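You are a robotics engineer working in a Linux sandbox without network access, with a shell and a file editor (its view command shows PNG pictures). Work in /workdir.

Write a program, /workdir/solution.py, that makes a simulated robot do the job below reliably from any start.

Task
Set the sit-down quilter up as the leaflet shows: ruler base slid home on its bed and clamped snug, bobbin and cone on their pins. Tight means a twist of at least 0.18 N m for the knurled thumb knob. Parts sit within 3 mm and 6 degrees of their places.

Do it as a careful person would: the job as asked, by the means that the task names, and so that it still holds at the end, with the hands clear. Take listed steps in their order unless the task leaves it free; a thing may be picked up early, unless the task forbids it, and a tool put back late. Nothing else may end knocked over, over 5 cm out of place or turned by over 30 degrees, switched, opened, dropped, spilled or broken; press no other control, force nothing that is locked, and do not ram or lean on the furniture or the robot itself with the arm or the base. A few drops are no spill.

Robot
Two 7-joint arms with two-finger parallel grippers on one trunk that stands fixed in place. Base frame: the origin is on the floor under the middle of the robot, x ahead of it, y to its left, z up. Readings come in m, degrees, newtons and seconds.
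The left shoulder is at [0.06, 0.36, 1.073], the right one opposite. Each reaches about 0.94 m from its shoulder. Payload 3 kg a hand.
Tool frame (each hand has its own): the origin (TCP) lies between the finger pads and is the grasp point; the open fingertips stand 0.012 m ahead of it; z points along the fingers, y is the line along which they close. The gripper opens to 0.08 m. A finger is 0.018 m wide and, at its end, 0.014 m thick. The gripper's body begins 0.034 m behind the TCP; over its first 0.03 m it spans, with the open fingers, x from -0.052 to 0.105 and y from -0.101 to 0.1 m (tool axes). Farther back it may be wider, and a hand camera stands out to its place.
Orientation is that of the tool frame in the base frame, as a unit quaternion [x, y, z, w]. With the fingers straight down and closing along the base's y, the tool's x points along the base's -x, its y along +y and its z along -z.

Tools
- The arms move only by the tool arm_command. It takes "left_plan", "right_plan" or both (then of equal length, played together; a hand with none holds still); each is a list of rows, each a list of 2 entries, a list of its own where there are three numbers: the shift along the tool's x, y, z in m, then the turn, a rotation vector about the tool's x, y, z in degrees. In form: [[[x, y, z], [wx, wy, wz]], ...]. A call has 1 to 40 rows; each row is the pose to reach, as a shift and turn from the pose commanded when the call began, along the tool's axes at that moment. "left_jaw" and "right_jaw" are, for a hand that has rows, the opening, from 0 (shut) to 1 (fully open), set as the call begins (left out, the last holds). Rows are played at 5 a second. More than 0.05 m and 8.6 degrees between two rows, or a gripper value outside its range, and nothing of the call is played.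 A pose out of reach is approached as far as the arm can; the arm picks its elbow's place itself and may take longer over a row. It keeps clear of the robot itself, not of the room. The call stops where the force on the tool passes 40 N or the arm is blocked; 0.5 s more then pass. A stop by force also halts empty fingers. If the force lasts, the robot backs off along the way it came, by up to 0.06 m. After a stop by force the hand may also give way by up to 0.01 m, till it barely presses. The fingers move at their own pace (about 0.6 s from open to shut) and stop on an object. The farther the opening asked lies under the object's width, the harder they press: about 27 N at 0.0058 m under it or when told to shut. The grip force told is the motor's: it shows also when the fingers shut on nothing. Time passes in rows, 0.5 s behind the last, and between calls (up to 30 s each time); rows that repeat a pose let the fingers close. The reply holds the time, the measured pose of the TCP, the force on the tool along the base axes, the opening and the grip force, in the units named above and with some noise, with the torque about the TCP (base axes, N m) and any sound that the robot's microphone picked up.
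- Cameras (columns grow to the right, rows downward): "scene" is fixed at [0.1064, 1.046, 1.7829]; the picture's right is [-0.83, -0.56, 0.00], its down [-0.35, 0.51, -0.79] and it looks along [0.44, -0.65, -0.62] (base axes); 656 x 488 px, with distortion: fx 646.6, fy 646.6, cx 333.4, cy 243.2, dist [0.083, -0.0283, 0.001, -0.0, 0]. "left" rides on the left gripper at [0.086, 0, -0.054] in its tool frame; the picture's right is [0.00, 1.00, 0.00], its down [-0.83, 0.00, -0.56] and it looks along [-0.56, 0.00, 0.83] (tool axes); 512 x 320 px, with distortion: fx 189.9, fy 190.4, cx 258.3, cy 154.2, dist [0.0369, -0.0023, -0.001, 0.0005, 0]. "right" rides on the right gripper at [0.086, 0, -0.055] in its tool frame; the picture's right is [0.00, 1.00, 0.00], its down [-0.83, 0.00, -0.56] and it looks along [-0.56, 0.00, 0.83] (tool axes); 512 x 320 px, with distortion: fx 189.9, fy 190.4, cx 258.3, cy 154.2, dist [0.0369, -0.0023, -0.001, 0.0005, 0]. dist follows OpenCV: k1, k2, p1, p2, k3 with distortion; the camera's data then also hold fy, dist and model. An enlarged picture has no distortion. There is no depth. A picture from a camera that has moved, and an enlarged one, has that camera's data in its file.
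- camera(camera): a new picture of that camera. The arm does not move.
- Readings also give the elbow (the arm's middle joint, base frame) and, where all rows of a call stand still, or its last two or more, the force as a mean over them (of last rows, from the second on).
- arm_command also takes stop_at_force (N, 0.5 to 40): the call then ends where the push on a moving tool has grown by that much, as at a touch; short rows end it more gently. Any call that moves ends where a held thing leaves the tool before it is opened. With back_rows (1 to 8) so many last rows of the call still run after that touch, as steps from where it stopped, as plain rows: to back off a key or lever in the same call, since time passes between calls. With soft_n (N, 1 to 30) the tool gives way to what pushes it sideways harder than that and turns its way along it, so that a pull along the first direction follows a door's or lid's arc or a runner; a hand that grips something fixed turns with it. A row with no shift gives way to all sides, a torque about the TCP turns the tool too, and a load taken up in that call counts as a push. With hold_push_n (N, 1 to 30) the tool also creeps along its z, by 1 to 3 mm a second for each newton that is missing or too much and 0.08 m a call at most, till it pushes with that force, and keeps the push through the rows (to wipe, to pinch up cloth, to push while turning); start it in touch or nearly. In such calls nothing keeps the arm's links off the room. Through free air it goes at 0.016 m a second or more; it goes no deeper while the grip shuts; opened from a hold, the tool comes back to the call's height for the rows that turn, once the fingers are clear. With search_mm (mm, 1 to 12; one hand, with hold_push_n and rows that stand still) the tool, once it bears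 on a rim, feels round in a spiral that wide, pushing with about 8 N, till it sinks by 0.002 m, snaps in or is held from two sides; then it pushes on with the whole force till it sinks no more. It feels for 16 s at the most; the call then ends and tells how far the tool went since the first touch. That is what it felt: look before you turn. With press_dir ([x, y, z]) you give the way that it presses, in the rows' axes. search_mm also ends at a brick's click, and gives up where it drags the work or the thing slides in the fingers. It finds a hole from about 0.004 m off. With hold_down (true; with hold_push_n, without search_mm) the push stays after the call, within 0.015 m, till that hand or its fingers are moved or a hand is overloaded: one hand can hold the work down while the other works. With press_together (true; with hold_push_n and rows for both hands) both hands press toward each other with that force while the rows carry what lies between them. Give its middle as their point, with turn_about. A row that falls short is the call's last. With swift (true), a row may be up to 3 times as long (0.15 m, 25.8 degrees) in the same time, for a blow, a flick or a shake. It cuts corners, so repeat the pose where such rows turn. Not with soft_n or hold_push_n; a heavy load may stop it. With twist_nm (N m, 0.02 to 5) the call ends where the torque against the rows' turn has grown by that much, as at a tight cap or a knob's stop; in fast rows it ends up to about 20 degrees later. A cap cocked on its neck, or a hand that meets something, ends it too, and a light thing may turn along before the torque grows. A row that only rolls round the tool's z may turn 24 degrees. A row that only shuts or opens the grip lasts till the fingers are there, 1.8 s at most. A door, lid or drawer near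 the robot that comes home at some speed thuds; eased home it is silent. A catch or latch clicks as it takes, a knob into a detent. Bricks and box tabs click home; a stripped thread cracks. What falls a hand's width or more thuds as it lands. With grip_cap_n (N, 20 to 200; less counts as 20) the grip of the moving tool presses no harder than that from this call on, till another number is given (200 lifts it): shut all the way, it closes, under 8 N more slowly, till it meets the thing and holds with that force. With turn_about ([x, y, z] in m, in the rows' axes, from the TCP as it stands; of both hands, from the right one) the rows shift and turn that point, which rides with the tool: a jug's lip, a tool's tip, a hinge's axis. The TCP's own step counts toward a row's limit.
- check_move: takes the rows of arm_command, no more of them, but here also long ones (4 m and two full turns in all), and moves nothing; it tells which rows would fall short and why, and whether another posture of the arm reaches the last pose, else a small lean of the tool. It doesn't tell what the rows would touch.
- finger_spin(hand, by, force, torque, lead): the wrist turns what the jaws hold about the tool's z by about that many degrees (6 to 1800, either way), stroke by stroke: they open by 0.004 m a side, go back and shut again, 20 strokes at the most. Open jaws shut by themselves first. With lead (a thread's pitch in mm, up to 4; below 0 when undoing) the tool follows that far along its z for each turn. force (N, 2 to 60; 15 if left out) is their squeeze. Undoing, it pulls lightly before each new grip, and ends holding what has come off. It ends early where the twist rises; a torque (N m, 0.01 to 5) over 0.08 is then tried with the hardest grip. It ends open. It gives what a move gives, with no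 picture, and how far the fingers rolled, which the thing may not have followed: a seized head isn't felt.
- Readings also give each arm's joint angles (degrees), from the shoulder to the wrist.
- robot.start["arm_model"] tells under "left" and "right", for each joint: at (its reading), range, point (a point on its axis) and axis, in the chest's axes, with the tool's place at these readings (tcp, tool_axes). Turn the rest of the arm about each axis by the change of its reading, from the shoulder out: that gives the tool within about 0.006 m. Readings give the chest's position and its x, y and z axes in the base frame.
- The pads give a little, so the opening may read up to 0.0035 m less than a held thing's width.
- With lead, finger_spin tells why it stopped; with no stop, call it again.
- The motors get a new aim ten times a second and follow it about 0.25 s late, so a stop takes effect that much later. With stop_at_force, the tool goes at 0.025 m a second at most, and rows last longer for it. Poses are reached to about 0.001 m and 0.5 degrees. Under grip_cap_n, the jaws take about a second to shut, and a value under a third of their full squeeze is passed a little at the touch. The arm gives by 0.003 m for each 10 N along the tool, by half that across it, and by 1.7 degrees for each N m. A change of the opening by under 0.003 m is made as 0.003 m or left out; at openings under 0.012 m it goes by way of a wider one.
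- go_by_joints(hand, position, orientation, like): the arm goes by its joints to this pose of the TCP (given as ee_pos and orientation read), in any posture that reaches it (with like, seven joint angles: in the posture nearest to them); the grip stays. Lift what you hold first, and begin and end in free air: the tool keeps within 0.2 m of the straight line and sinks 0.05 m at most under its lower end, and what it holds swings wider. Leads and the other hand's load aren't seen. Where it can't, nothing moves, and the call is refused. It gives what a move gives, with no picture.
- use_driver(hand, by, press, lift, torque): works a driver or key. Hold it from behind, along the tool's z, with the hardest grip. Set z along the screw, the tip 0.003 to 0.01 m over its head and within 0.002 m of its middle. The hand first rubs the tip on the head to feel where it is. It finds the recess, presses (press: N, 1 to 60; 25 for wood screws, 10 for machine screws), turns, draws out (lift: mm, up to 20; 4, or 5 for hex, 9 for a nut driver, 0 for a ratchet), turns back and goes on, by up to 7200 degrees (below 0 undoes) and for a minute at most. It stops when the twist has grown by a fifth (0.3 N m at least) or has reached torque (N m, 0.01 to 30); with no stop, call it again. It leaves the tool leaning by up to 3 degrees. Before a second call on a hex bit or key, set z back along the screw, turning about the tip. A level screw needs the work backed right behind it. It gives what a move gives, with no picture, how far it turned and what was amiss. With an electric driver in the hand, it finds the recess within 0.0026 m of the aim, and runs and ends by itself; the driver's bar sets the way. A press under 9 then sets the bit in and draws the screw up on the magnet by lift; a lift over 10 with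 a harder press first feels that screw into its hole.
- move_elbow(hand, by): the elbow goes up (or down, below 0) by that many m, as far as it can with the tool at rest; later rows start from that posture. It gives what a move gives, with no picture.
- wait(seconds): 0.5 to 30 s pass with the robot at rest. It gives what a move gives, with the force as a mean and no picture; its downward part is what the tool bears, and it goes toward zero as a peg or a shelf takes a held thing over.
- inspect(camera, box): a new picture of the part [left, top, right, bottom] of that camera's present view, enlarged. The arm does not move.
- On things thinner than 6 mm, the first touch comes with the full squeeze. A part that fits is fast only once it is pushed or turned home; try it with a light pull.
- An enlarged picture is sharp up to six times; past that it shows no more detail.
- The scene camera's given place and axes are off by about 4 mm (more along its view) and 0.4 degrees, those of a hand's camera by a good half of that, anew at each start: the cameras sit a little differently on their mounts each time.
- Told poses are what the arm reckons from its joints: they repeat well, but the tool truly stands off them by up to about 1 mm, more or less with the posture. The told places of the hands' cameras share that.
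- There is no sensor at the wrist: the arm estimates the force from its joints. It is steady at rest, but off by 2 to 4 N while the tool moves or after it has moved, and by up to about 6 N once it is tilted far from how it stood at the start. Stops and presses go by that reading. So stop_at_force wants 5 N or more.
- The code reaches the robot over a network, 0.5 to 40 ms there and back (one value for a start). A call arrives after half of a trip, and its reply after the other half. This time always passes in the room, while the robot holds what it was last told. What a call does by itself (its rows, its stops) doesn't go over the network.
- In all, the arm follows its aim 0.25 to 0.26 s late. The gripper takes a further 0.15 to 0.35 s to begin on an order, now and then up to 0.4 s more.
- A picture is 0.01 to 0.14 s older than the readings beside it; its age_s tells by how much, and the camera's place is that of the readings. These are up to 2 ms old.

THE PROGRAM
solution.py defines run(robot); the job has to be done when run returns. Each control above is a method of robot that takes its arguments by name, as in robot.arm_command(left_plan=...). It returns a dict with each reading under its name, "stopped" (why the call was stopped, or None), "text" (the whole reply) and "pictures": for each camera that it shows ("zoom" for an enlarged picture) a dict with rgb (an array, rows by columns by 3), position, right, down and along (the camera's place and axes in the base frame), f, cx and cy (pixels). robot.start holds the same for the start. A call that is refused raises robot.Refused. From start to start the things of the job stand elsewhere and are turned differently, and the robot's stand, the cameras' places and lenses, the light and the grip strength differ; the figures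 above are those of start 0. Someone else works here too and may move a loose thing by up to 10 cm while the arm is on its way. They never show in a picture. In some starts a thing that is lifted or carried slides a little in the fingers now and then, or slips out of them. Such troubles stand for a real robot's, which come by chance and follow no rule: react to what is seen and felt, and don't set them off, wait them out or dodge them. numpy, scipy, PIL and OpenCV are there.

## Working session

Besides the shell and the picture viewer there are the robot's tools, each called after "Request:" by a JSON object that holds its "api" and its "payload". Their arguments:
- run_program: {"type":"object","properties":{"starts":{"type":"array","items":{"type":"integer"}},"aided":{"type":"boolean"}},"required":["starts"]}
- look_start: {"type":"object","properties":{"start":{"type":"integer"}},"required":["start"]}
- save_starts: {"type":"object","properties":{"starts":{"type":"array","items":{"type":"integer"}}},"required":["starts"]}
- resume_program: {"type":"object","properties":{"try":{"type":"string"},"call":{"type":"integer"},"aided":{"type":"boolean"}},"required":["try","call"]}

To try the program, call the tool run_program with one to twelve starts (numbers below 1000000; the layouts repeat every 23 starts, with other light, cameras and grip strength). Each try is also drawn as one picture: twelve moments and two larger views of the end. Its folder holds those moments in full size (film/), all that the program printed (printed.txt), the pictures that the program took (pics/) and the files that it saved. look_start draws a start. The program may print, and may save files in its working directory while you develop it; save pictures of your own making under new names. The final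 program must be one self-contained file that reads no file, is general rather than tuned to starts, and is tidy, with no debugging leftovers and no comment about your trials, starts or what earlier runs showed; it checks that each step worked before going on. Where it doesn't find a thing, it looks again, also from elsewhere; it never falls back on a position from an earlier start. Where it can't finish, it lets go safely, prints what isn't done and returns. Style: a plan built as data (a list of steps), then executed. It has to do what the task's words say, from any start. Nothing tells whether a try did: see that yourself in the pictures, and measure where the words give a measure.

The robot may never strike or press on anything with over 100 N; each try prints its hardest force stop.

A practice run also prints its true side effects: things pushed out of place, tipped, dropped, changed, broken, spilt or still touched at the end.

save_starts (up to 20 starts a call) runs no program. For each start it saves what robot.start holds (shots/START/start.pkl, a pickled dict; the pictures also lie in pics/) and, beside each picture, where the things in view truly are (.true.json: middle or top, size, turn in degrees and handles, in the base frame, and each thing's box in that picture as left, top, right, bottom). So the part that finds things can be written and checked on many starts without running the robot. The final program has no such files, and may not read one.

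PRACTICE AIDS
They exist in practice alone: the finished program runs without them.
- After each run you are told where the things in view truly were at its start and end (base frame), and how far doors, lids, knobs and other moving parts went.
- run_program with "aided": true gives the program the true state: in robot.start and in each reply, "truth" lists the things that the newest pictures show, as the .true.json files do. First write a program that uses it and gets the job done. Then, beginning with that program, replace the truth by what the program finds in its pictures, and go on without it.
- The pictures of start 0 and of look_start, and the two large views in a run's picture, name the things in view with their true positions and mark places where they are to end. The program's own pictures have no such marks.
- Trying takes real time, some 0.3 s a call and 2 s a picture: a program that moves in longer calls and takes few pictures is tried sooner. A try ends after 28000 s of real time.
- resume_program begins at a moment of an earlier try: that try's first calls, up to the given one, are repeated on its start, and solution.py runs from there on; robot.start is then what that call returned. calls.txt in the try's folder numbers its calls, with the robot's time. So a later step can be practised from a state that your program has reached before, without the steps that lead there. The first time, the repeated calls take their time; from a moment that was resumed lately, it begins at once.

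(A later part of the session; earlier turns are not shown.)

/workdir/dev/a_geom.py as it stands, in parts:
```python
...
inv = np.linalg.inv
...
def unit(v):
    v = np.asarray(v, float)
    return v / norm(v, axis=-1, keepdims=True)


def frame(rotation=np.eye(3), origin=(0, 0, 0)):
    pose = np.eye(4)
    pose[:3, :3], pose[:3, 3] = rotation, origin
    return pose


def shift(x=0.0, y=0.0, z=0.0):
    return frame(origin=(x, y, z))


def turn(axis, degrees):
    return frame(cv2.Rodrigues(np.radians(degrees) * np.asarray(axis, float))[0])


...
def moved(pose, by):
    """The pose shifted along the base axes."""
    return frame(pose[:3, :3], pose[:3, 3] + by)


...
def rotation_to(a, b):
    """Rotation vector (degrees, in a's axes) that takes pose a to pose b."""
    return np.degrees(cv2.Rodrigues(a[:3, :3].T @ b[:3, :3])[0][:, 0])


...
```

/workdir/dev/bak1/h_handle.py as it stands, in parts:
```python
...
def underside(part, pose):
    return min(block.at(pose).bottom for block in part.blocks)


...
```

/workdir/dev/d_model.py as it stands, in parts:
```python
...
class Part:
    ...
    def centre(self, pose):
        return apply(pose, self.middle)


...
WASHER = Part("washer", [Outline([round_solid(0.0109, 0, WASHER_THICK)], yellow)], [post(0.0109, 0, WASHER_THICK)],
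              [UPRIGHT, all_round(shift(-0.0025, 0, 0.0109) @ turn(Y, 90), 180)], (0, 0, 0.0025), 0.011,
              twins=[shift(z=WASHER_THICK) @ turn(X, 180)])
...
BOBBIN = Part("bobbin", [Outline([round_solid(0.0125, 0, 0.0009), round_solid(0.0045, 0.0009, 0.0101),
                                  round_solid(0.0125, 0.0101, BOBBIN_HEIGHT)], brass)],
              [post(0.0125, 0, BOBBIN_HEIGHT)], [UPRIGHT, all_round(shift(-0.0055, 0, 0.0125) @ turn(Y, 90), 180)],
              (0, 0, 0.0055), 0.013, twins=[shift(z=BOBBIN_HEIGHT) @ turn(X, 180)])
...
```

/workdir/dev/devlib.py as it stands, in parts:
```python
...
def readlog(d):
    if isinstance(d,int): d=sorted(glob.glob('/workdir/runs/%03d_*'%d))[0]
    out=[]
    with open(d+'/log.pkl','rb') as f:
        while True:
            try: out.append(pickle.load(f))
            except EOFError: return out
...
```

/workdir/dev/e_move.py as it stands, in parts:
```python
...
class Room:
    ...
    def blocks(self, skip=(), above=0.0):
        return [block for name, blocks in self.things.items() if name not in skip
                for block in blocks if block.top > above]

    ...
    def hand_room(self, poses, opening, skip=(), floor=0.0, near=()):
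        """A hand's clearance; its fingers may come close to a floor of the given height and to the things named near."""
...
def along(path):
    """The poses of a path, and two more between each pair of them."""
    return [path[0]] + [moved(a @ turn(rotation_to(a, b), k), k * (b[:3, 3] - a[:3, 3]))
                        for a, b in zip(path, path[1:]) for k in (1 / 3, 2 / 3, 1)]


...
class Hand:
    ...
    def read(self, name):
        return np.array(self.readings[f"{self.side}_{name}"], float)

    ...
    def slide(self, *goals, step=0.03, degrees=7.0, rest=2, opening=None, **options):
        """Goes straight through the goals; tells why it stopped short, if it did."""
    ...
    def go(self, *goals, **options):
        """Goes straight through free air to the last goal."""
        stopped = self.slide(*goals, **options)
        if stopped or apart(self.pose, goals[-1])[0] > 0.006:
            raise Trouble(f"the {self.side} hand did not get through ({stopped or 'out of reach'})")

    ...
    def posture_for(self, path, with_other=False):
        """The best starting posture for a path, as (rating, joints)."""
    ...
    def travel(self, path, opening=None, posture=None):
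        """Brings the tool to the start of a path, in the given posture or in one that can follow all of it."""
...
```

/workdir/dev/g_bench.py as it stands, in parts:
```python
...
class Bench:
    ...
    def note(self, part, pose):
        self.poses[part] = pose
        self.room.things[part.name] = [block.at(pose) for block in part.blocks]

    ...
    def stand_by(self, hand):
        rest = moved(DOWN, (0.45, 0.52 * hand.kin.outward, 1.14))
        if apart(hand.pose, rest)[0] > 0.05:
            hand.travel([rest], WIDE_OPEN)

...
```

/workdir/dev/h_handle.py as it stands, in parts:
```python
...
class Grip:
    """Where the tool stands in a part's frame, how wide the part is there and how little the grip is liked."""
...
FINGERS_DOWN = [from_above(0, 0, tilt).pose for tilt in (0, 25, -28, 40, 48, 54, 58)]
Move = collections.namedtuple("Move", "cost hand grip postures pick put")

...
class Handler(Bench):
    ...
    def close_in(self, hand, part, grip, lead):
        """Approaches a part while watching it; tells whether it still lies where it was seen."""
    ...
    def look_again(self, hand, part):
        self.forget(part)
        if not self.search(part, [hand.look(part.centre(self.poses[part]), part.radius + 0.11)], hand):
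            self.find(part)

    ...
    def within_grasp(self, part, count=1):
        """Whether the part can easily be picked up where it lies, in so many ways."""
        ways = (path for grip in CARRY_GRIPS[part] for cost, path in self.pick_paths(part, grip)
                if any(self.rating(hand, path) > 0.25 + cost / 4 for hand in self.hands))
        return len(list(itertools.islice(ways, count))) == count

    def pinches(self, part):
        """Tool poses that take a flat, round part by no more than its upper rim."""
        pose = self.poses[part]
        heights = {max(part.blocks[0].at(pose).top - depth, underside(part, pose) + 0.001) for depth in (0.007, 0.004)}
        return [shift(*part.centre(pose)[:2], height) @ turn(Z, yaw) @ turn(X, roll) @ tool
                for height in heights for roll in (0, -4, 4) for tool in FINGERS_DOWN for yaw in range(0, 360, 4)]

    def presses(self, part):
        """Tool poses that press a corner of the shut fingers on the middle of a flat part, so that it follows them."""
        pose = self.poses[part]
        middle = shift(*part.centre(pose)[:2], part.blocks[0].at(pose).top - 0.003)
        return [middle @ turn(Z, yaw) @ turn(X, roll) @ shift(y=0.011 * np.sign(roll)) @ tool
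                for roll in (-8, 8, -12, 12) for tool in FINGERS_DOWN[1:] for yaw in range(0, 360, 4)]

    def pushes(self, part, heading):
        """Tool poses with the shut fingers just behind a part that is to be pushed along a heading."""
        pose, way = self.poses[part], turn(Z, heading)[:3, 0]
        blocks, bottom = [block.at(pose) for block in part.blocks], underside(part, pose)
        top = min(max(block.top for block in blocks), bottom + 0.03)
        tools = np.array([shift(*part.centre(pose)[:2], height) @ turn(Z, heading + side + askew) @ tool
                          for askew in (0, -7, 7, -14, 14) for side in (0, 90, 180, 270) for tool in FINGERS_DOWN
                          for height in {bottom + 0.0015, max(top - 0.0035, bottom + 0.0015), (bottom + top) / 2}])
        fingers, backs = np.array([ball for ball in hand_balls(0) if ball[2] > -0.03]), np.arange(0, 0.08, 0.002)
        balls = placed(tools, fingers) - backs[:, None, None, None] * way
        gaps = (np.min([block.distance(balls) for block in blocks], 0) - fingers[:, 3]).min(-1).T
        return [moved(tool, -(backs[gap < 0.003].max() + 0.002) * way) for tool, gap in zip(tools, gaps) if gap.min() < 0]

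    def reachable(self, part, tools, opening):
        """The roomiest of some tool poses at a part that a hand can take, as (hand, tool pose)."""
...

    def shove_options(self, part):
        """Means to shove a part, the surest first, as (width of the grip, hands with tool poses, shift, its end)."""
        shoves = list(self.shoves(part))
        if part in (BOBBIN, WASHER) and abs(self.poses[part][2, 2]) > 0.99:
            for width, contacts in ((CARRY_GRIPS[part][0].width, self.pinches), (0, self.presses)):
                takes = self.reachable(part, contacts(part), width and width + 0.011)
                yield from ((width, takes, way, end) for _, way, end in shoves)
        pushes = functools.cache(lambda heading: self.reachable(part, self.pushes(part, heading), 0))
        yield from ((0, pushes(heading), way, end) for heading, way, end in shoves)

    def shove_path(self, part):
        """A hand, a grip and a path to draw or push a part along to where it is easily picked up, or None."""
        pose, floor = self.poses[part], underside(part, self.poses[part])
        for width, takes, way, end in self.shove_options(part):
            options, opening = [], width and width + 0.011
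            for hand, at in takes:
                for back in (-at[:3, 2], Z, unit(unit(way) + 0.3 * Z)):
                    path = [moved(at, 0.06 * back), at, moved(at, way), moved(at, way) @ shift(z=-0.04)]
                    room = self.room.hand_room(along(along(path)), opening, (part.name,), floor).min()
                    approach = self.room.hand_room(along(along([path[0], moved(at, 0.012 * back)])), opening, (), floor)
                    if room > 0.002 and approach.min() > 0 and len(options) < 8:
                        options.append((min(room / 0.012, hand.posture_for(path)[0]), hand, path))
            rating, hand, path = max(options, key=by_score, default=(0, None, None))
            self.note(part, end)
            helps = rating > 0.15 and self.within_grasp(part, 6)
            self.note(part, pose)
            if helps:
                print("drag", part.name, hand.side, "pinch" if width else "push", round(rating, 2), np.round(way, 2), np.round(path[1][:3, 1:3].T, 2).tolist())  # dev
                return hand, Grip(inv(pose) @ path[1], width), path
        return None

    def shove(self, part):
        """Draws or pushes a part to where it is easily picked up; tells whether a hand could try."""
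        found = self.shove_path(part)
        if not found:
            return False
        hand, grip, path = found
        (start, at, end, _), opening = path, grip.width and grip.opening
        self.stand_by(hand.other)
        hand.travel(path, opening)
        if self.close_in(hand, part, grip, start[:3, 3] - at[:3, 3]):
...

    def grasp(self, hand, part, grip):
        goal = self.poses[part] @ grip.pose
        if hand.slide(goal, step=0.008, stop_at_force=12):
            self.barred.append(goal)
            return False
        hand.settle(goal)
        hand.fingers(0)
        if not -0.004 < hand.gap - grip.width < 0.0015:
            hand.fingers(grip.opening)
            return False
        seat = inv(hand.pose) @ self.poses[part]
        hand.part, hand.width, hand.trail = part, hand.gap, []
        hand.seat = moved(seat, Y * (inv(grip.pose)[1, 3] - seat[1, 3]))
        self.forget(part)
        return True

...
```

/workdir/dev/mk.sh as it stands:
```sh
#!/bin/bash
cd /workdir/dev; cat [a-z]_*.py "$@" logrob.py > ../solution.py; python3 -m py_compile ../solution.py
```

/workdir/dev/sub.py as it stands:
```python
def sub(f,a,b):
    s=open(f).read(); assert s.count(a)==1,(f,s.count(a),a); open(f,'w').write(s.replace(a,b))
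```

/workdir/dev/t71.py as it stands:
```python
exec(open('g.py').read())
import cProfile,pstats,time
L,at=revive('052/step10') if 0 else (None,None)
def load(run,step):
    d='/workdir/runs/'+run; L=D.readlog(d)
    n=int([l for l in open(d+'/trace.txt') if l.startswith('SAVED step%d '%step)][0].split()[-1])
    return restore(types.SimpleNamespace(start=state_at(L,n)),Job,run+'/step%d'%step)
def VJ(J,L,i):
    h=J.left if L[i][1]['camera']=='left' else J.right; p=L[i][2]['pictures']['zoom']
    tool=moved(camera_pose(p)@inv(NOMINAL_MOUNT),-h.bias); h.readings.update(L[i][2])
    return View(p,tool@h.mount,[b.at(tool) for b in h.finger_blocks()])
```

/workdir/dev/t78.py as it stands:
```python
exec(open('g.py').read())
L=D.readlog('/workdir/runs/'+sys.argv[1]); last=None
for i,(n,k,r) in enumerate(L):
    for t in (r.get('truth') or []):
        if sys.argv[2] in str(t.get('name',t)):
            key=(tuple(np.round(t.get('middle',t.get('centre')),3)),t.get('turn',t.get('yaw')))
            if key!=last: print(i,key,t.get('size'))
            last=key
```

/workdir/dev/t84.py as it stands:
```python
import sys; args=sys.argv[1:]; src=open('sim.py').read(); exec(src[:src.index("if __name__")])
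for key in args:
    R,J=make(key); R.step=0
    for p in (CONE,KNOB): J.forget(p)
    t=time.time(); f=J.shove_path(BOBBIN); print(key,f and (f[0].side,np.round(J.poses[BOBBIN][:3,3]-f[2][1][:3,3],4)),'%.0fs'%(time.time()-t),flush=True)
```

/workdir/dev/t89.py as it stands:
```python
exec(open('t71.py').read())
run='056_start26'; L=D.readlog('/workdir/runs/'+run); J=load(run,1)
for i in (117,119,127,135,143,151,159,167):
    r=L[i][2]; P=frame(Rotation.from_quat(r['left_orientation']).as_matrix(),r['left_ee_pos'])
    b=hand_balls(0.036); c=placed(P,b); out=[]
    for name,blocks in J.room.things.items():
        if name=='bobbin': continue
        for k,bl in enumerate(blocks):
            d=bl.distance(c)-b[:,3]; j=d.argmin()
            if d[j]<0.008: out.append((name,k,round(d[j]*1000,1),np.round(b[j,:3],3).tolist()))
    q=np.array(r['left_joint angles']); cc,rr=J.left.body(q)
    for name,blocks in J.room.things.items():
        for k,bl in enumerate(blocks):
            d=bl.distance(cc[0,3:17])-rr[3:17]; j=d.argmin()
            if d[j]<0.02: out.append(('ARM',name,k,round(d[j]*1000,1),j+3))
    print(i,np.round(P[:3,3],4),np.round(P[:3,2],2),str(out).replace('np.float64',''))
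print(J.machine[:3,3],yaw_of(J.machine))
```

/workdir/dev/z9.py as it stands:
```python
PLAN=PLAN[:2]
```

```bash
cd /workdir/dev; cat > /tmp/e.py <<'E'
from sub import sub
s=open('h_handle.py').read()
a=s.index('    def pinches(self'); b=s.index('    def pushes(self')
s=s[:a]+'''    def presses(self, part):
        """Tool poses that press one finger's corner on the middle of a flat, round part, which then follows it."""
        pose = self.poses[part]
        if part not in (BOBBIN, WASHER) or abs(pose[2, 2]) < 0.99:
            return []
        middle = shift(*part.centre(pose)[:2], part.blocks[0].at(pose).top - 0.003)
        return [middle @ turn(Z, yaw) @ turn(X, roll) @ shift(y=(HALF_OPEN / 2 + 0.011) * np.sign(roll)) @ tool
                for roll in (-8, 8, -12, 12) for tool in FINGERS_DOWN[1:] for yaw in range(0, 360, 3)]

'''+s[b:]
a=s.index('    def shove_options(self'); b=s.index('    def grasp(self')
s=s[:a]+'''    def shove_options(self, part):
        """Means to shove a part, the surest first, as (opening, hands with tool poses, shift, the pose it leads to)."""
        shoves, presses = list(self.shoves(part)), self.reachable(part, self.presses(part), HALF_OPEN)
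        pushes = functools.cache(lambda heading: self.reachable(part, self.pushes(part, heading), 0))
        yield from ((HALF_OPEN, presses, way, end) for _, way, end in shoves)
        yield from ((0, pushes(heading), way, end) for heading, way, end in shoves)

    def shove_path(self, part):
        """A hand, its opening and a path to draw or push a part along to where it is easily picked up, or None."""
        pose, floor = self.poses[part], underside(part, self.poses[part])
        for opening, takes, way, end in self.shove_options(part):
            options = []
            for hand, at in takes:
                for back in (-at[:3, 2], Z, unit(unit(way) + 0.3 * Z)):
                    path = [moved(at, 0.06 * back + 0.005 * Z), moved(at, 0.012 * back + 0.005 * Z), at, moved(at, way),
                            moved(at, way + 0.005 * Z) @ shift(z=-0.04)]
                    room = self.room.hand_room(along(along(path)), opening, (part.name,), floor).min()
                    approach = self.room.hand_room(along(along(path[:2])), opening, (), floor).min()
                    if room > 0.002 and approach > 0 and len(options) < 8:
                        options.append((min(room / 0.012, hand.posture_for(path)[0]), hand, path))
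            rating, hand, path = max(options, key=by_score, default=(0, None, None))
            self.note(part, end)
            helps = rating > 0.15 and self.within_grasp(part, 6)
            self.note(part, pose)
            if helps:
                print("drag", part.name, hand.side, "press" if opening else "push", round(rating, 2), np.round(way, 2), np.round(path[1][:3, 1:3].T, 2).tolist())  # dev
                return hand, opening, path
        return None

    def shove(self, part):
        """Draws or pushes a part to where it is easily picked up; tells whether a hand could try."""
        found, planned = self.shove_path(part), self.poses[part]
        if not found:
            return False
        hand, opening, path = found
        self.stand_by(hand.other)
        hand.travel(path, opening)
        if self.close_in(hand, part, Grip(inv(planned) @ path[2], 0), path[0][:3, 3] - path[2][:3, 3]):
            start, near, at, end, away = (self.poses[part] @ inv(planned) @ pose for pose in path)
            self.barred.append(at)
            if hand.slide(near, at, step=0.004, stop_at_force=16):
                hand.go(near, start, step=0.012)
            else:
                hand.slide(end, step=0.005, stop_at_force=15)
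                self.poses[part] = hand.aim @ inv(at) @ self.poses[part]
                hand.go(hand.aim @ inv(end) @ away, step=0.012)
        self.look_again(hand, part)
        return True

'''+s[b:]
s=s.replace('''Move = collections''','''HALF_OPEN = 0.04
Move = collections''')
open('h_handle.py','w').write(s)
E
PYTHONPATH=. python3 /tmp/e.py; python3 t84.py 3 7 8 10 r34 r35; python3 - <<'E'
exec(open('/workdir/dev/g.py').read())
print([np.round(t[:3,2],2) for t in FINGERS_DOWN])
E
```

```text
drag bobbin left press 0.6 [0.   0.08 0.  ] [[-0.93, -0.3, -0.21], [0.37, -0.77, -0.52]]
3 ('left', array([-0.0238, -0.0269, -0.0366])) 2s
drag bobbin left press 1.0 [0.   0.04 0.  ] [[-0.89, -0.4, 0.21], [0.18, -0.74, -0.65]]
7 ('left', array([ 0.0269, -0.0049, -0.0373])) 1s
drag bobbin right press 1.0 [0.01 0.04 0.  ] [[-0.15, 0.98, 0.14], [0.44, 0.19, -0.87]]
8 ('right', array([ 0.011 , -0.0258, -0.0425])) 0s
drag bobbin right press 0.39 [-0.   -0.08  0.  ] [[0.97, -0.21, 0.14], [0.25, 0.71, -0.66]]
10 ('right', array([-0.0241,  0.0193, -0.0398])) 3s
drag bobbin left press 0.61 [-0.01  0.04  0.  ] [[-0.65, -0.73, -0.21], [0.65, -0.39, -0.65]]
r34 ('left', array([-0.0068, -0.0283, -0.0417])) 1s
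drag bobbin left press 0.85 [0.   0.08 0.  ] [[-0.9, -0.4, -0.14], [0.4, -0.71, -0.58]]
r35 ('left', array([-0.0236, -0.029 , -0.035 ])) 3s
[array([ 0.,  0., -1.]), array([-0.42,  0.  , -0.91]), array([ 0.47,  0.  , -0.88]), array([-0.64,  0.  , -0.77]), array([-0.74,  0.  , -0.67]), array([-0.81,  0.  , -0.59]), array([-0.85,  0.  , -0.53])]
```

```bash
cd /workdir/dev; ./mk.sh x0.py z9.py
```

```text
(no output)
```

Request:
{"api": "run_program", "payload": {"starts": [26,49,31,33], "aided": true}}

```text
start 26: the program ran to its end; ended at 249 s after 200 calls; force stops 0; side effects: none; picture: runs/058_start26/film.png
truly, at the start (base frame, m): slotted ruler base middle [0.764, 0.395, 0.783], turned 86.0 degrees; clamp jaw middle [0.606, 0.16, 0.761], turned -72.0 degrees; thrust washer middle [0.626, 0.096, 0.758], turned -72.0 degrees; quilting thread cone middle [0.616, -0.08, 0.79], turned -76.0 degrees; knurled thumb knob middle [0.642, 0.046, 0.772], turned -72.0 degrees; small ribbed board middle [0.623, 0.107, 0.75], turned -72.0 degrees
truly, at the end (base frame, m): slotted ruler base middle [0.764, 0.395, 0.783], turned 86.0 degrees; clamp jaw middle [0.606, 0.16, 0.761], turned -72.0 degrees; thrust washer middle [0.626, 0.096, 0.758], turned -72.0 degrees; brass bobbin middle [0.56, 0.029, 0.745], turned 138.0 degrees; quilting thread cone middle [0.619, -0.381, 0.79], turned -76.0 degrees; knurled thumb knob middle [0.563, -0.051, 0.754], turned -56.0 degrees; small ribbed board middle [0.623, 0.107, 0.75], turned -72.0 degrees; black plug middle [0.608, -0.558, 0.747], turned 90.0 degrees; black plug middle [0.608, -0.642, 0.747], turned 90.0 degrees
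cpu 45 The quilter is set up.

start 49: the program ran to its end; ended at 137 s after 120 calls; force stops 0; side effects: none; picture: runs/058_start49/film.png
truly, at the start (base frame, m): slotted ruler base middle [0.764, 0.395, 0.783], turned 86.0 degrees; clamp jaw middle [0.606, 0.16, 0.761], turned -72.0 degrees; thrust washer middle [0.626, 0.096, 0.758], turned -72.0 degrees; brass bobbin middle [0.854, 0.052, 0.745], turned 144.0 degrees; quilting thread cone middle [0.616, -0.08, 0.79], turned -76.0 degrees; knurled thumb knob middle [0.642, 0.046, 0.772], turned -72.0 degrees
truly, at the end (base frame, m): slotted ruler base middle [0.764, 0.395, 0.783], turned 86.0 degrees; clamp jaw middle [0.606, 0.16, 0.761], turned -72.0 degrees; thrust washer middle [0.626, 0.096, 0.758], turned -72.0 degrees; brass bobbin middle [0.853, 0.051, 0.745], turned 143.0 degrees; quilting thread cone middle [0.618, -0.38, 0.79], turned -76.0 degrees; knurled thumb knob middle [0.562, -0.05, 0.754], turned -55.0 degrees; leaflet middle [1.043, 0.3, 0.873], turned -97.0 degrees; small ribbed board middle [0.623, 0.107, 0.75], turned -72.0 degrees; black plug middle [0.608, -0.558, 0.747], turned 90.0 degrees; black plug middle [0.608, -0.642, 0.747], turned 90.0 degrees
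cpu 17 The quilter is set up.

start 31: the program ran to its end; ended at 211 s after 145 calls; force stops 0; side effects: none; picture: runs/058_start31/film.png
truly, at the start (base frame, m): slotted ruler base middle [0.84, 0.322, 0.783], turned 98.0 degrees; clamp jaw middle [0.736, 0.057, 0.761], turned -113.0 degrees; thrust washer middle [0.71, -0.005, 0.758], turned -113.0 degrees; brass bobbin middle [0.787, -0.15, 0.745], turned -37.0 degrees; quilting thread cone middle [0.787, -0.46, 0.79], turned -38.0 degrees; knurled thumb knob middle [0.689, -0.053, 0.772], turned -113.0 degrees
truly, at the end (base frame, m): slotted ruler base middle [0.84, 0.322, 0.783], turned 98.0 degrees; clamp jaw middle [0.679, -0.434, 0.745], turned -50.0 degrees; thrust washer middle [0.71, -0.005, 0.758], turned -113.0 degrees; brass bobbin middle [0.66, 0.076, 0.745], turned -34.0 degrees; quilting thread cone middle [0.787, -0.46, 0.79], turned -38.0 degrees; knurled thumb knob middle [0.663, -0.123, 0.754], turned -60.0 degrees; black lead middle [0.808, -0.65, 0.743]
cpu 102 The quilter is set up.

start 33: the program ran to its end; ended at 179 s after 143 calls; force stops 0; side effects: none; picture: runs/058_start33/film.png
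truly, at the start (base frame, m): slotted ruler base middle [0.675, 0.417, 0.783], turned 116.0 degrees; clamp jaw middle [0.668, 0.215, 0.761], turned -88.0 degrees; thrust washer middle [0.67, 0.148, 0.758], turned -88.0 degrees; brass bobbin middle [0.859, -0.22, 0.745], turned -133.0 degrees; quilting thread cone middle [0.688, -0.04, 0.79], turned 42.0 degrees; knurled thumb knob middle [0.672, 0.096, 0.772], turned -88.0 degrees
truly, at the end (base frame, m): slotted ruler base middle [0.675, 0.417, 0.783], turned 116.0 degrees; clamp jaw middle [0.56, 0.157, 0.745], turned -90.0 degrees; thrust washer middle [0.67, 0.148, 0.758], turned -88.0 degrees; brass bobbin middle [0.861, -0.268, 0.745], turned -132.0 degrees; quilting thread cone middle [0.68, -0.333, 0.79], turned 38.0 degrees; knurled thumb knob middle [0.561, 0.018, 0.754], turned -56.0 degrees; small ribbed board middle [0.67, 0.16, 0.75], turned -88.0 degrees; leaflet middle [0.995, 0.272, 0.873], turned -76.0 degrees; black plug middle [0.608, -0.508, 0.747], turned 90.0 degrees; black plug middle [0.608, -0.592, 0.747], turned 90.0 degrees; yellow plug middle [0.606, -0.658, 0.747], turned 90.0 degrees
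cpu 22 The quilter is set up.
```

```bash
cd /workdir/dev; for d in ../runs/058*; do echo == $d; grep -E "FORCED|TROUBLE|^drag|^park|examined|Error|STOP" $d/trace.txt | cut -c1-150; done
```

```text
== ../runs/058_start26
park cone [-0.16 -0.49  0.  ] 1.06
park knob [-0.22 -0.16  0.  ] 1.51
drag bobbin left press 0.57 [0.   0.08 0.  ] [[-0.94, -0.25, -0.21], [0.33, -0.79, -0.52]]
[121] arm l18 t141 [0.8783,0.0997,0.7718] F[0.7,0.1,6.6] M[0.36,0.27,0.04] g0.0396/0.0 q[-2,85,35,44,37,37,66] {'stop_at_force': 15} STOP stopped in r
drag bobbin left press 0.87 [0.02 0.08 0.  ] [[-0.91, -0.35, -0.21], [0.4, -0.71, -0.57]]
drag bobbin left press 0.7 [0.02 0.08 0.  ] [[-0.93, -0.3, -0.21], [0.37, -0.73, -0.57]]
drag bobbin left press 0.95 [0.   0.04 0.  ] [[-0.93, -0.3, -0.21], [0.36, -0.66, -0.65]]
  examined bobbin 0.94 [0.859 0.125 0.746] 0 0.0005
park bobbin [-0.22 -0.08  0.  ] 1.93
== ../runs/058_start31
park knob [-0.19 -0.11  0.01] 2.12
park knob [-0.2  -0.49  0.  ] 3.16
park knob [-0.22 -0.18 -0.  ] 1.71
drag bobbin right press 0.4 [0.01 0.04 0.  ] [[0.45, -0.88, -0.14], [0.52, 0.39, -0.76]]
  examined bobbin 0.99 [ 0.797 -0.115  0.746] 0 0.0002
park bobbin [-0.12 -0.45  0.  ] 2.78
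park bobbin [-0.18 -0.2   0.  ] 2.3
park bobbin [-0.22  0.02  0.  ] 1.84
[102] arm r9 t153 [0.6562,0.0755,0.7575] F[3.34,-1.38,13.03] M[0.07,0.54,0.16] g0.0241/44.3 q[-12,79,60,94,-136,50,-84] {'stop_at_force': 8} STOP stop
park clamp jaw [-0.14 -0.    0.02] 2.75
park clamp jaw [-0.2  -0.49  0.  ] 2.17
== ../runs/058_start33
park cone [-0.1  -0.49  0.  ] 0.97
park knob [-0.22 -0.14  0.  ] 1.55
drag bobbin right press 0.37 [-0.   -0.08  0.  ] [[0.97, -0.15, 0.21], [0.25, 0.71, -0.65]]
park clamp jaw [-0.11  0.06  0.02] 2.49
park clamp jaw [-0.22 -0.    0.  ] 0.99
== ../runs/058_start49
park cone [-0.16 -0.49  0.  ] 1.06
park knob [-0.22 -0.16  0.  ] 1.51
drag bobbin left press 0.56 [0.   0.08 0.  ] [[-0.93, -0.3, -0.21], [0.37, -0.77, -0.52]]
[117] arm l10 t135 [0.8781,0.0743,0.7722] F[0.5,1.2,-1.5] M[-0.25,-0.03,-0.06] g0.0403/0.0 q[9,83,15,41,62,38,62] {'stop_at_force': 16} STOP stopped i
```

```bash
cd /workdir/dev; grep -A70 -m1 "^drag" ../runs/058_start26/trace.txt | grep -E "^drag|arm l|match.* (0\.[5-9]|1\.0)[0-9]*$" | cut -c1-170 | head -40; grep -A70 -m1 "^drag" ../runs/058_start49/trace.txt | grep -E "^drag|arm l|match.* (0\.[5-9]|1\.0)[0-9]*$" | cut -c1-170; sed -i "s/^run='056_start26'/run=sys.argv[1]/; s/for i in (117.*/for i in map(int,sys.argv[2:]):/; s/hand_balls(0.036)/hand_balls(0.04)/; s/d\[j\]<0.008/d[j]<0.012/; s/d\[j\]<0.02:/d[j]<0.03:/" t89.py; python3 t89.py 058_start26 120 121;  python3 t89.py 058_start49 117
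```

```text
drag bobbin left press 0.57 [0.   0.08 0.  ] [[-0.94, -0.25, -0.21], [0.33, -0.79, -0.52]]
[116] arm l3 t134 [0.8778,0.1236,0.7906] F[1.03,0.42,3.29] M[0.42,0.22,0.03] g0.0396/0.1 q[-7,80,35,52,37,36,64] {'left_jaw': 0.5} 
[118] arm l4 t136 [0.8784,0.0931,0.7784] F[1.37,0.53,3.59] M[0.3,0.25,-0.04] g0.0396/0.0 q[-2,84,35,45,36,36,66]  
[120] arm l10 t138 [0.8793,0.0693,0.7719] F[-0.21,4.61,7.53] M[0.24,0.23,-0.26] g0.0394/0.1 q[3,89,34,35,35,38,69] {'stop_at_force': 16} 
[121] arm l18 t141 [0.8783,0.0997,0.7718] F[0.7,0.1,6.6] M[0.36,0.27,0.04] g0.0396/0.0 q[-2,85,35,44,37,37,66] {'stop_at_force': 15} STOP stopped in row 9 (left hand): th
[122] arm l6 t142 [0.8648,0.1314,0.7943] F[0.43,0.18,3.37] M[0.55,0.16,-0.18] g0.0396/0.1 q[-10,76,36,60,40,33,61]  
    match bobbin [0.854 0.085 0.749] 0.74 0.81
    match bobbin [0.856 0.085 0.751] 0.74 0.84
drag bobbin left press 0.87 [0.02 0.08 0.  ] [[-0.91, -0.35, -0.21], [0.4, -0.71, -0.57]]
[126] arm l4 t147 [0.892,0.155,0.7887] F[0.63,0.33,2.86] M[0.24,0.03,-0.09] g0.0396/0.0 q[-6,78,31,53,38,30,69] {'left_jaw': 0.5} 
[128] arm l4 t148 [0.8838,0.1247,0.7764] F[1.36,-0.35,3.07] M[0.38,0.21,-0.08] g0.0396/0.1 q[-4,79,32,53,38,28,69]  
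[130] arm l10 t151 [0.8794,0.1014,0.7722] F[0.05,3.97,11.27] M[0.17,0.41,-0.18] g0.0389/0.0 q[-1,80,32,51,38,26,70] {'stop_at_force': 16} 
[131] arm l18 t155 [0.896,0.1748,0.7633] F[0.45,-0.41,2.7] M[0.35,0.17,-0.13] g0.0396/0.0 q[-6,83,30,47,37,33,68] {'stop_at_force': 15} 
[132] arm l6 t157 [0.8795,0.2041,0.7917] F[0.06,0.39,2.51] M[0.37,0.06,0.0] g0.0396/0.0 q[-13,73,32,63,40,30,63]  
    match bobbin [0.852 0.081 0.751] 0.74 0.97
drag bobbin left press 0.7 [0.02 0.08 0.  ] [[-0.93, -0.3, -0.21], [0.37, -0.73, -0.57]]
[136] arm l4 t162 [0.8908,0.1488,0.7905] F[0.94,0.45,2.97] M[0.34,0.27,-0.23] g0.0396/0.1 q[-5,79,31,50,38,34,68] {'left_jaw': 0.5} 
[138] arm l4 t163 [0.8832,0.1191,0.7798] F[0.93,0.63,2.85] M[0.36,0.12,-0.12] g0.0396/0.0 q[-3,80,31,50,38,32,68]  
[140] arm l10 t166 [0.8766,0.0949,0.7723] F[1.31,1.53,6.87] M[0.39,0.33,-0.24] g0.0394/0.0 q[-1,81,32,50,38,30,69] {'stop_at_force': 16} 
[141] arm l18 t170 [0.8973,0.1716,0.77] F[0.09,0.29,4.62] M[0.35,0.07,-0.11] g0.0396/0.1 q[-5,84,30,43,37,37,68] {'stop_at_force': 15} 
[142] arm l6 t171 [0.8815,0.2006,0.7979] F[1.77,0.78,2.46] M[0.33,0.24,-0.23] g0.0396/0.0 q[-12,74,32,60,40,34,63]  
    match bobbin [0.856 0.101 0.751] 0.74 1.0
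drag bobbin left press 0.95 [0.   0.04 0.  ] [[-0.93, -0.3, -0.21], [0.36, -0.66, -0.65]]
[146] arm l4 t174 [0.8599,0.1518,0.8135] F[0.17,0.44,1.69] M[0.28,0.17,-0.11] g0.0396/0.0 q[-7,66,29,69,40,26,69] {'left_jaw': 0.5} 
[148] arm l4 t176 [0.8717,0.1298,0.79] F[0.62,0.4,1.95] M[0.3,0.26,-0.15] g0.0396/0.1 q[-3,73,27,60,38,28,72]  
[150] arm l10 t178 [0.8819,0.1129,0.7726] F[-0.55,0.5,7.46] M[0.18,0.35,-0.05] g0.0396/0.4 q[1,79,25,49,36,31,76] {'stop_at_force': 16} 
[151] arm l11 t181 [0.8817,0.1524,0.7704] F[0.5,0.63,2.5] M[0.14,0.16,-0.09] g0.0396/0.0 q[-3,77,26,54,37,31,72] {'stop_at_force': 15} 
[152] arm l6 t183 [0.8664,0.1788,0.8016] F[-0.01,0.24,3.33] M[0.31,0.14,0.01] g0.0396/0.0 q[-9,68,28,67,39,29,68]  
    match bobbin [0.857 0.139 0.747] 0.74 0.78
    match bobbin [0.856 0.129 0.751] 0.74 0.79
[158] arm l3 t186 [0.8455,0.1936,0.8229] F[1.99,-0.06,3.91] M[0.6,0.13,-0.27] g0.0797/0.0 q[-11,77,30,45,23,65,34] {'left_jaw': 1.0} 
[163] arm l3 t191 [0.8195,0.1934,0.8134] F[1.48,0.07,2.66] M[0.26,0.14,-0.14] g0.0797/0.1 q[-24,67,44,80,1,31,-32] {'left_jaw': 1.0} 
drag bobbin left press 0.56 [0.   0.08 0.  ] [[-0.93, -0.3, -0.21], [0.37, -0.77, -0.52]]
[113] arm l3 t131 [0.8772,0.1246,0.7899] F[-0.65,0.16,0.01] M[-0.22,-0.09,0.16] g0.0403/0.0 q[3,74,15,53,64,39,57] {'left_jaw': 0.5} 
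[115] arm l4 t132 [0.878,0.0929,0.7784] F[0.75,0.21,-1.57] M[-0.47,-0.22,-0.1] g0.0403/0.0 q[6,79,15,46,63,38,60]  
[117] arm l10 t135 [0.8781,0.0743,0.7722] F[0.5,1.2,-1.5] M[-0.25,-0.03,-0.06] g0.0403/0.0 q[9,83,15,41,62,38,62] {'stop_at_force': 16} STOP stopped in row 8 (left hand):
[118] arm l7 t137 [0.8776,0.1232,0.7921] F[0.83,-0.71,-1.27] M[-0.42,0.07,-0.14] g0.0403/0.0 q[3,74,16,53,64,38,57]  
    match bobbin [0.854 0.052 0.746] 0.74 0.98
120 [0.8793 0.0693 0.7719] [ 0.32 -0.79 -0.51] [('table', 0, (10.5), [-0.04, 0.006, -0.052]), ('machine', 0, (7.5), [0.0, 0.033, -0.085]), ('leaflet', 0, (8.1), [0.0, -0.082, -0.053]), ('ARM', 'machine', 0, (26.1), np.int64(11)), ('ARM', 'machine', 3, (23.9), np.int64(10))]
121 [0.8783 0.0997 0.7718] [ 0.32 -0.79 -0.51] [('table', 0, (10.4), [-0.04, 0.006, -0.052]), ('machine', 0, (10.1), [0.082, 0.011, -0.072])]
[0.7801 0.1088 0.74  ] -0.15098824318860976
117 [0.8781 0.0743 0.7722] [ 0.36 -0.78 -0.52] [('table', 0, (11.0), [-0.04, 0.006, -0.052]), ('machine', 0, (8.6), [0.0, 0.049, -0.085]), ('leaflet', 0, (10.4), [0.0, -0.082, -0.053]), ('ARM', 'machine', 0, (29.5), np.int64(11)), ('ARM', 'machine', 3, (25.2), np.int64(10))]
[0.7792 0.1076 0.74  ] -0.23389879781458014
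```

```bash
cd /workdir/dev; grep -A16 "^drag bobbin left press 0.87" ../runs/058_start26/trace.txt | cut -c1-300; python3 - <<'E'
exec(open('/workdir/dev/g.py').read())
L=D.readlog('/workdir/runs/058_start26')
for i in (120,121,130,131,140,141,150,151):
    n,k,r=L[i]; P=frame(Rotation.from_quat(L[i-1][2]['left_orientation']).as_matrix(),L[i-1][2]['left_ee_pos'])
    print(i,np.round(P[:3,:3]@k['left_plan'][-1][0],4),np.round(np.array(r['left_ee_pos'])-P[:3,3],4),np.round(rotation_to(P,frame(Rotation.from_quat(r['left_orientation']).as_matrix())),1),r['left_elbow'])
print(L[131][2]['text'])
E
python3 t78.py 058_start26 bobbin | head -20; python3 t89.py 058_start26 131 141 151
```

```text
drag bobbin left press 0.87 [0.02 0.08 0.  ] [[-0.91, -0.35, -0.21], [0.4, -0.71, -0.57]]
[126] arm l4 t147 [0.892,0.155,0.7887] F[0.63,0.33,2.86] M[0.24,0.03,-0.09] g0.0396/0.0 q[-6,78,31,53,38,30,69] {'left_jaw': 0.5} 
  close bobbin 0.96 1.0 [0.0001 0.0002 0.0007]
[128] arm l4 t148 [0.8838,0.1247,0.7764] F[1.36,-0.35,3.07] M[0.38,0.21,-0.08] g0.0396/0.1 q[-4,79,32,53,38,28,69]  
  close bobbin 0.74 0.93 [ 0.     -0.0002 -0.0002]
[130] arm l10 t151 [0.8794,0.1014,0.7722] F[0.05,3.97,11.27] M[0.17,0.41,-0.18] g0.0389/0.0 q[-1,80,32,51,38,26,70] {'stop_at_force': 16} 
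[131] arm l18 t155 [0.896,0.1748,0.7633] F[0.45,-0.41,2.7] M[0.35,0.17,-0.13] g0.0396/0.0 q[-6,83,30,47,37,33,68] {'stop_at_force': 15} 
[132] arm l6 t157 [0.8795,0.2041,0.7917] F[0.06,0.39,2.51] M[0.37,0.06,0.0] g0.0396/0.0 q[-13,73,32,63,40,30,63]  
    match bobbin [0.873 0.159 0.74 ] 0.74 0.0
    match bobbin [0.873 0.159 0.74 ] 0.74 0.0
    match bobbin [0.852 0.081 0.751] 0.74 0.97
    match bobbin [0.852 0.081 0.751] 0.74 0.41
drag bobbin left press 0.7 [0.02 0.08 0.  ] [[-0.93, -0.3, -0.21], [0.37, -0.73, -0.57]]
[136] arm l4 t162 [0.8908,0.1488,0.7905] F[0.94,0.45,2.97] M[0.34,0.27,-0.23] g0.0396/0.1 q[-5,79,31,50,38,34,68] {'left_jaw': 0.5} 
  close bobbin 0.94 1.0 [ 0.0002 -0.      0.0007]
[138] arm l4 t163 [0.8832,0.1191,0.7798] F[0.93,0.63,2.85] M[0.36,0.12,-0.12] g0.0396/0.0 q[-3,80,31,50,38,32,68]  
  close bobbin 0.88 0.98 [0.     0.0002 0.0005]
39 ((np.float64(0.854), np.float64(0.052), np.float64(0.745)), 144.0) [0.025, 0.025, 0.011]
120 ((np.float64(0.855), np.float64(0.051), np.float64(0.745)), 144.0) [0.025, 0.025, 0.011]
121 ((np.float64(0.855), np.float64(0.082), np.float64(0.745)), 145.0) [0.025, 0.025, 0.011]
122 ((np.float64(0.854), np.float64(0.083), np.float64(0.745)), 145.0) [0.025, 0.025, 0.011]
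130 ((np.float64(0.854), np.float64(0.077), np.float64(0.745)), 145.0) [0.025, 0.025, 0.011]
131 ((np.float64(0.852), np.float64(0.078), np.float64(0.745)), 141.0) [0.025, 0.025, 0.011]
140 ((np.float64(0.852), np.float64(0.076), np.float64(0.745)), 141.0) [0.025, 0.025, 0.011]
141 ((np.float64(0.857), np.float64(0.097), np.float64(0.745)), 142.0) [0.025, 0.025, 0.011]
150 ((np.float64(0.858), np.float64(0.097), np.float64(0.745)), 142.0) [0.025, 0.025, 0.011]
151 ((np.float64(0.859), np.float64(0.124), np.float64(0.745)), 138.0) [0.025, 0.025, 0.011]
176 ((np.float64(0.859), np.float64(0.124), np.float64(0.746)), 137.0) [0.025, 0.025, 0.011]
177 ((np.float64(0.859), np.float64(0.124), np.float64(0.762)), 137.0) [0.025, 0.025, 0.011]
179 ((np.float64(0.859), np.float64(0.124), np.float64(0.814)), 137.0) [0.025, 0.025, 0.011]
180 ((np.float64(0.849), np.float64(0.172), np.float64(0.814)), 137.0) [0.025, 0.025, 0.011]
181 ((np.float64(0.838), np.float64(0.221), np.float64(0.814)), 137.0) [0.025, 0.025, 0.011]
182 ((np.float64(0.827), np.float64(0.268), np.float64(0.814)), 137.0) [0.025, 0.025, 0.011]
183 ((np.float64(0.797), np.float64(0.292), np.float64(0.814)), 137.0) [0.025, 0.025, 0.011]
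184 ((np.float64(0.748), np.float64(0.287), np.float64(0.814)), 137.0) [0.025, 0.025, 0.011]
185 ((np.float64(0.699), np.float64(0.283), np.float64(0.815)), 137.0) [0.025, 0.025, 0.011]
186 ((np.float64(0.65), np.float64(0.279), np.float64(0.815)), 137.0) [0.025, 0.025, 0.011]
131 [0.896  0.1748 0.7633] [ 0.4  -0.71 -0.58] [('table', 0, (5.4), [-0.003, 0.027, 0.005]), ('leaflet', 0, (10.5), [0.0, -0.082, -0.053])]
141 [0.8973 0.1716 0.77  ] [ 0.37 -0.73 -0.57] [('leaflet', 0, (9.4), [0.0, -0.082, -0.053])]
151 [0.8817 0.1524 0.7704] [ 0.36 -0.67 -0.65] []
[0.7801 0.1088 0.74  ] -0.15098824318860976Traceback (most recent call last):
  File "<stdin>", line 4, in <module>
KeyError: 'left_orientation'
```

```bash
cd /workdir/dev; ls; wc -l ?_*.py; ls ../runs | tail -10
```

```text
a_geom.py
b_kin.py
bak1
bak2
bak3
bak4
bak5
c_vis.py
d_model.py
devlib.py
e1.py
e10.py
e11.py
e12.py
e13.py
e14.py
e15.py
e16.py
e17.py
e18.py
e19.py
e2.py
e20.py
e21.py
e3.py
e30.py
e4.py
e5.py
e6.py
e7.py
e8.py
e9.py
e_move.py
f_find.py
g.py
g_bench.py
h_handle.py
i_base.py
j_clamp.py
k_job.py
last.sh
lib0.py
logrob.py
mk.sh
mont.py
o1.txt
o2.txt
old
pic.py
ptf.sh
rs.sh
sim.py
sub.py
survey.pkl
t1.py
t10.py
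t11.py
t12.py
t13.py
t14.py
t15.py
t16.py
t2.py
t20.py
t21.py
t22.py
t23.py
t24.py
t25.py
t26.py
t27.py
t28.py
t29.py
t3.py
t30.py
t31.py
t32.py
t33.py
t34.py
t35.py
t36.py
t37.py
t4.py
t40.py
t41.py
t42.py
t43.py
t44.py
t45.py
t5.py
t50.py
t51.py
t52.py
t53.py
t54.py
t55.py
t6.py
t60.py
t61.py
t62.py
t63.py
t64.py
t65.py
t66.py
t67.py
t68.py
t69.py
t7.py
t70.py
t71.py
t72.py
t73.py
t74.py
t75.py
t76.py
t77.py
t78.py
t79.py
t8.py
t80.py
t81.py
t82.py
t83.py
t84.py
t85.py
t86.py
t87.py
t88.py
t89.py
t9.py
t90.py
tf.py
tr.sh
x0.py
y0.py
z1.py
z2.py
z3.py
z5.py
z6.py
z7.py
z8.py
z9.py
   108 a_geom.py
   127 b_kin.py
   341 c_vis.py
   148 d_model.py
   449 e_move.py
    96 f_find.py
   183 g_bench.py
   399 h_handle.py
   150 i_base.py
   210 j_clamp.py
   187 k_job.py
  2398 total
056_start30
056_start31
056_start33
057_start28
057_start51
057_start74
058_start26
058_start31
058_start33
058_start49
```

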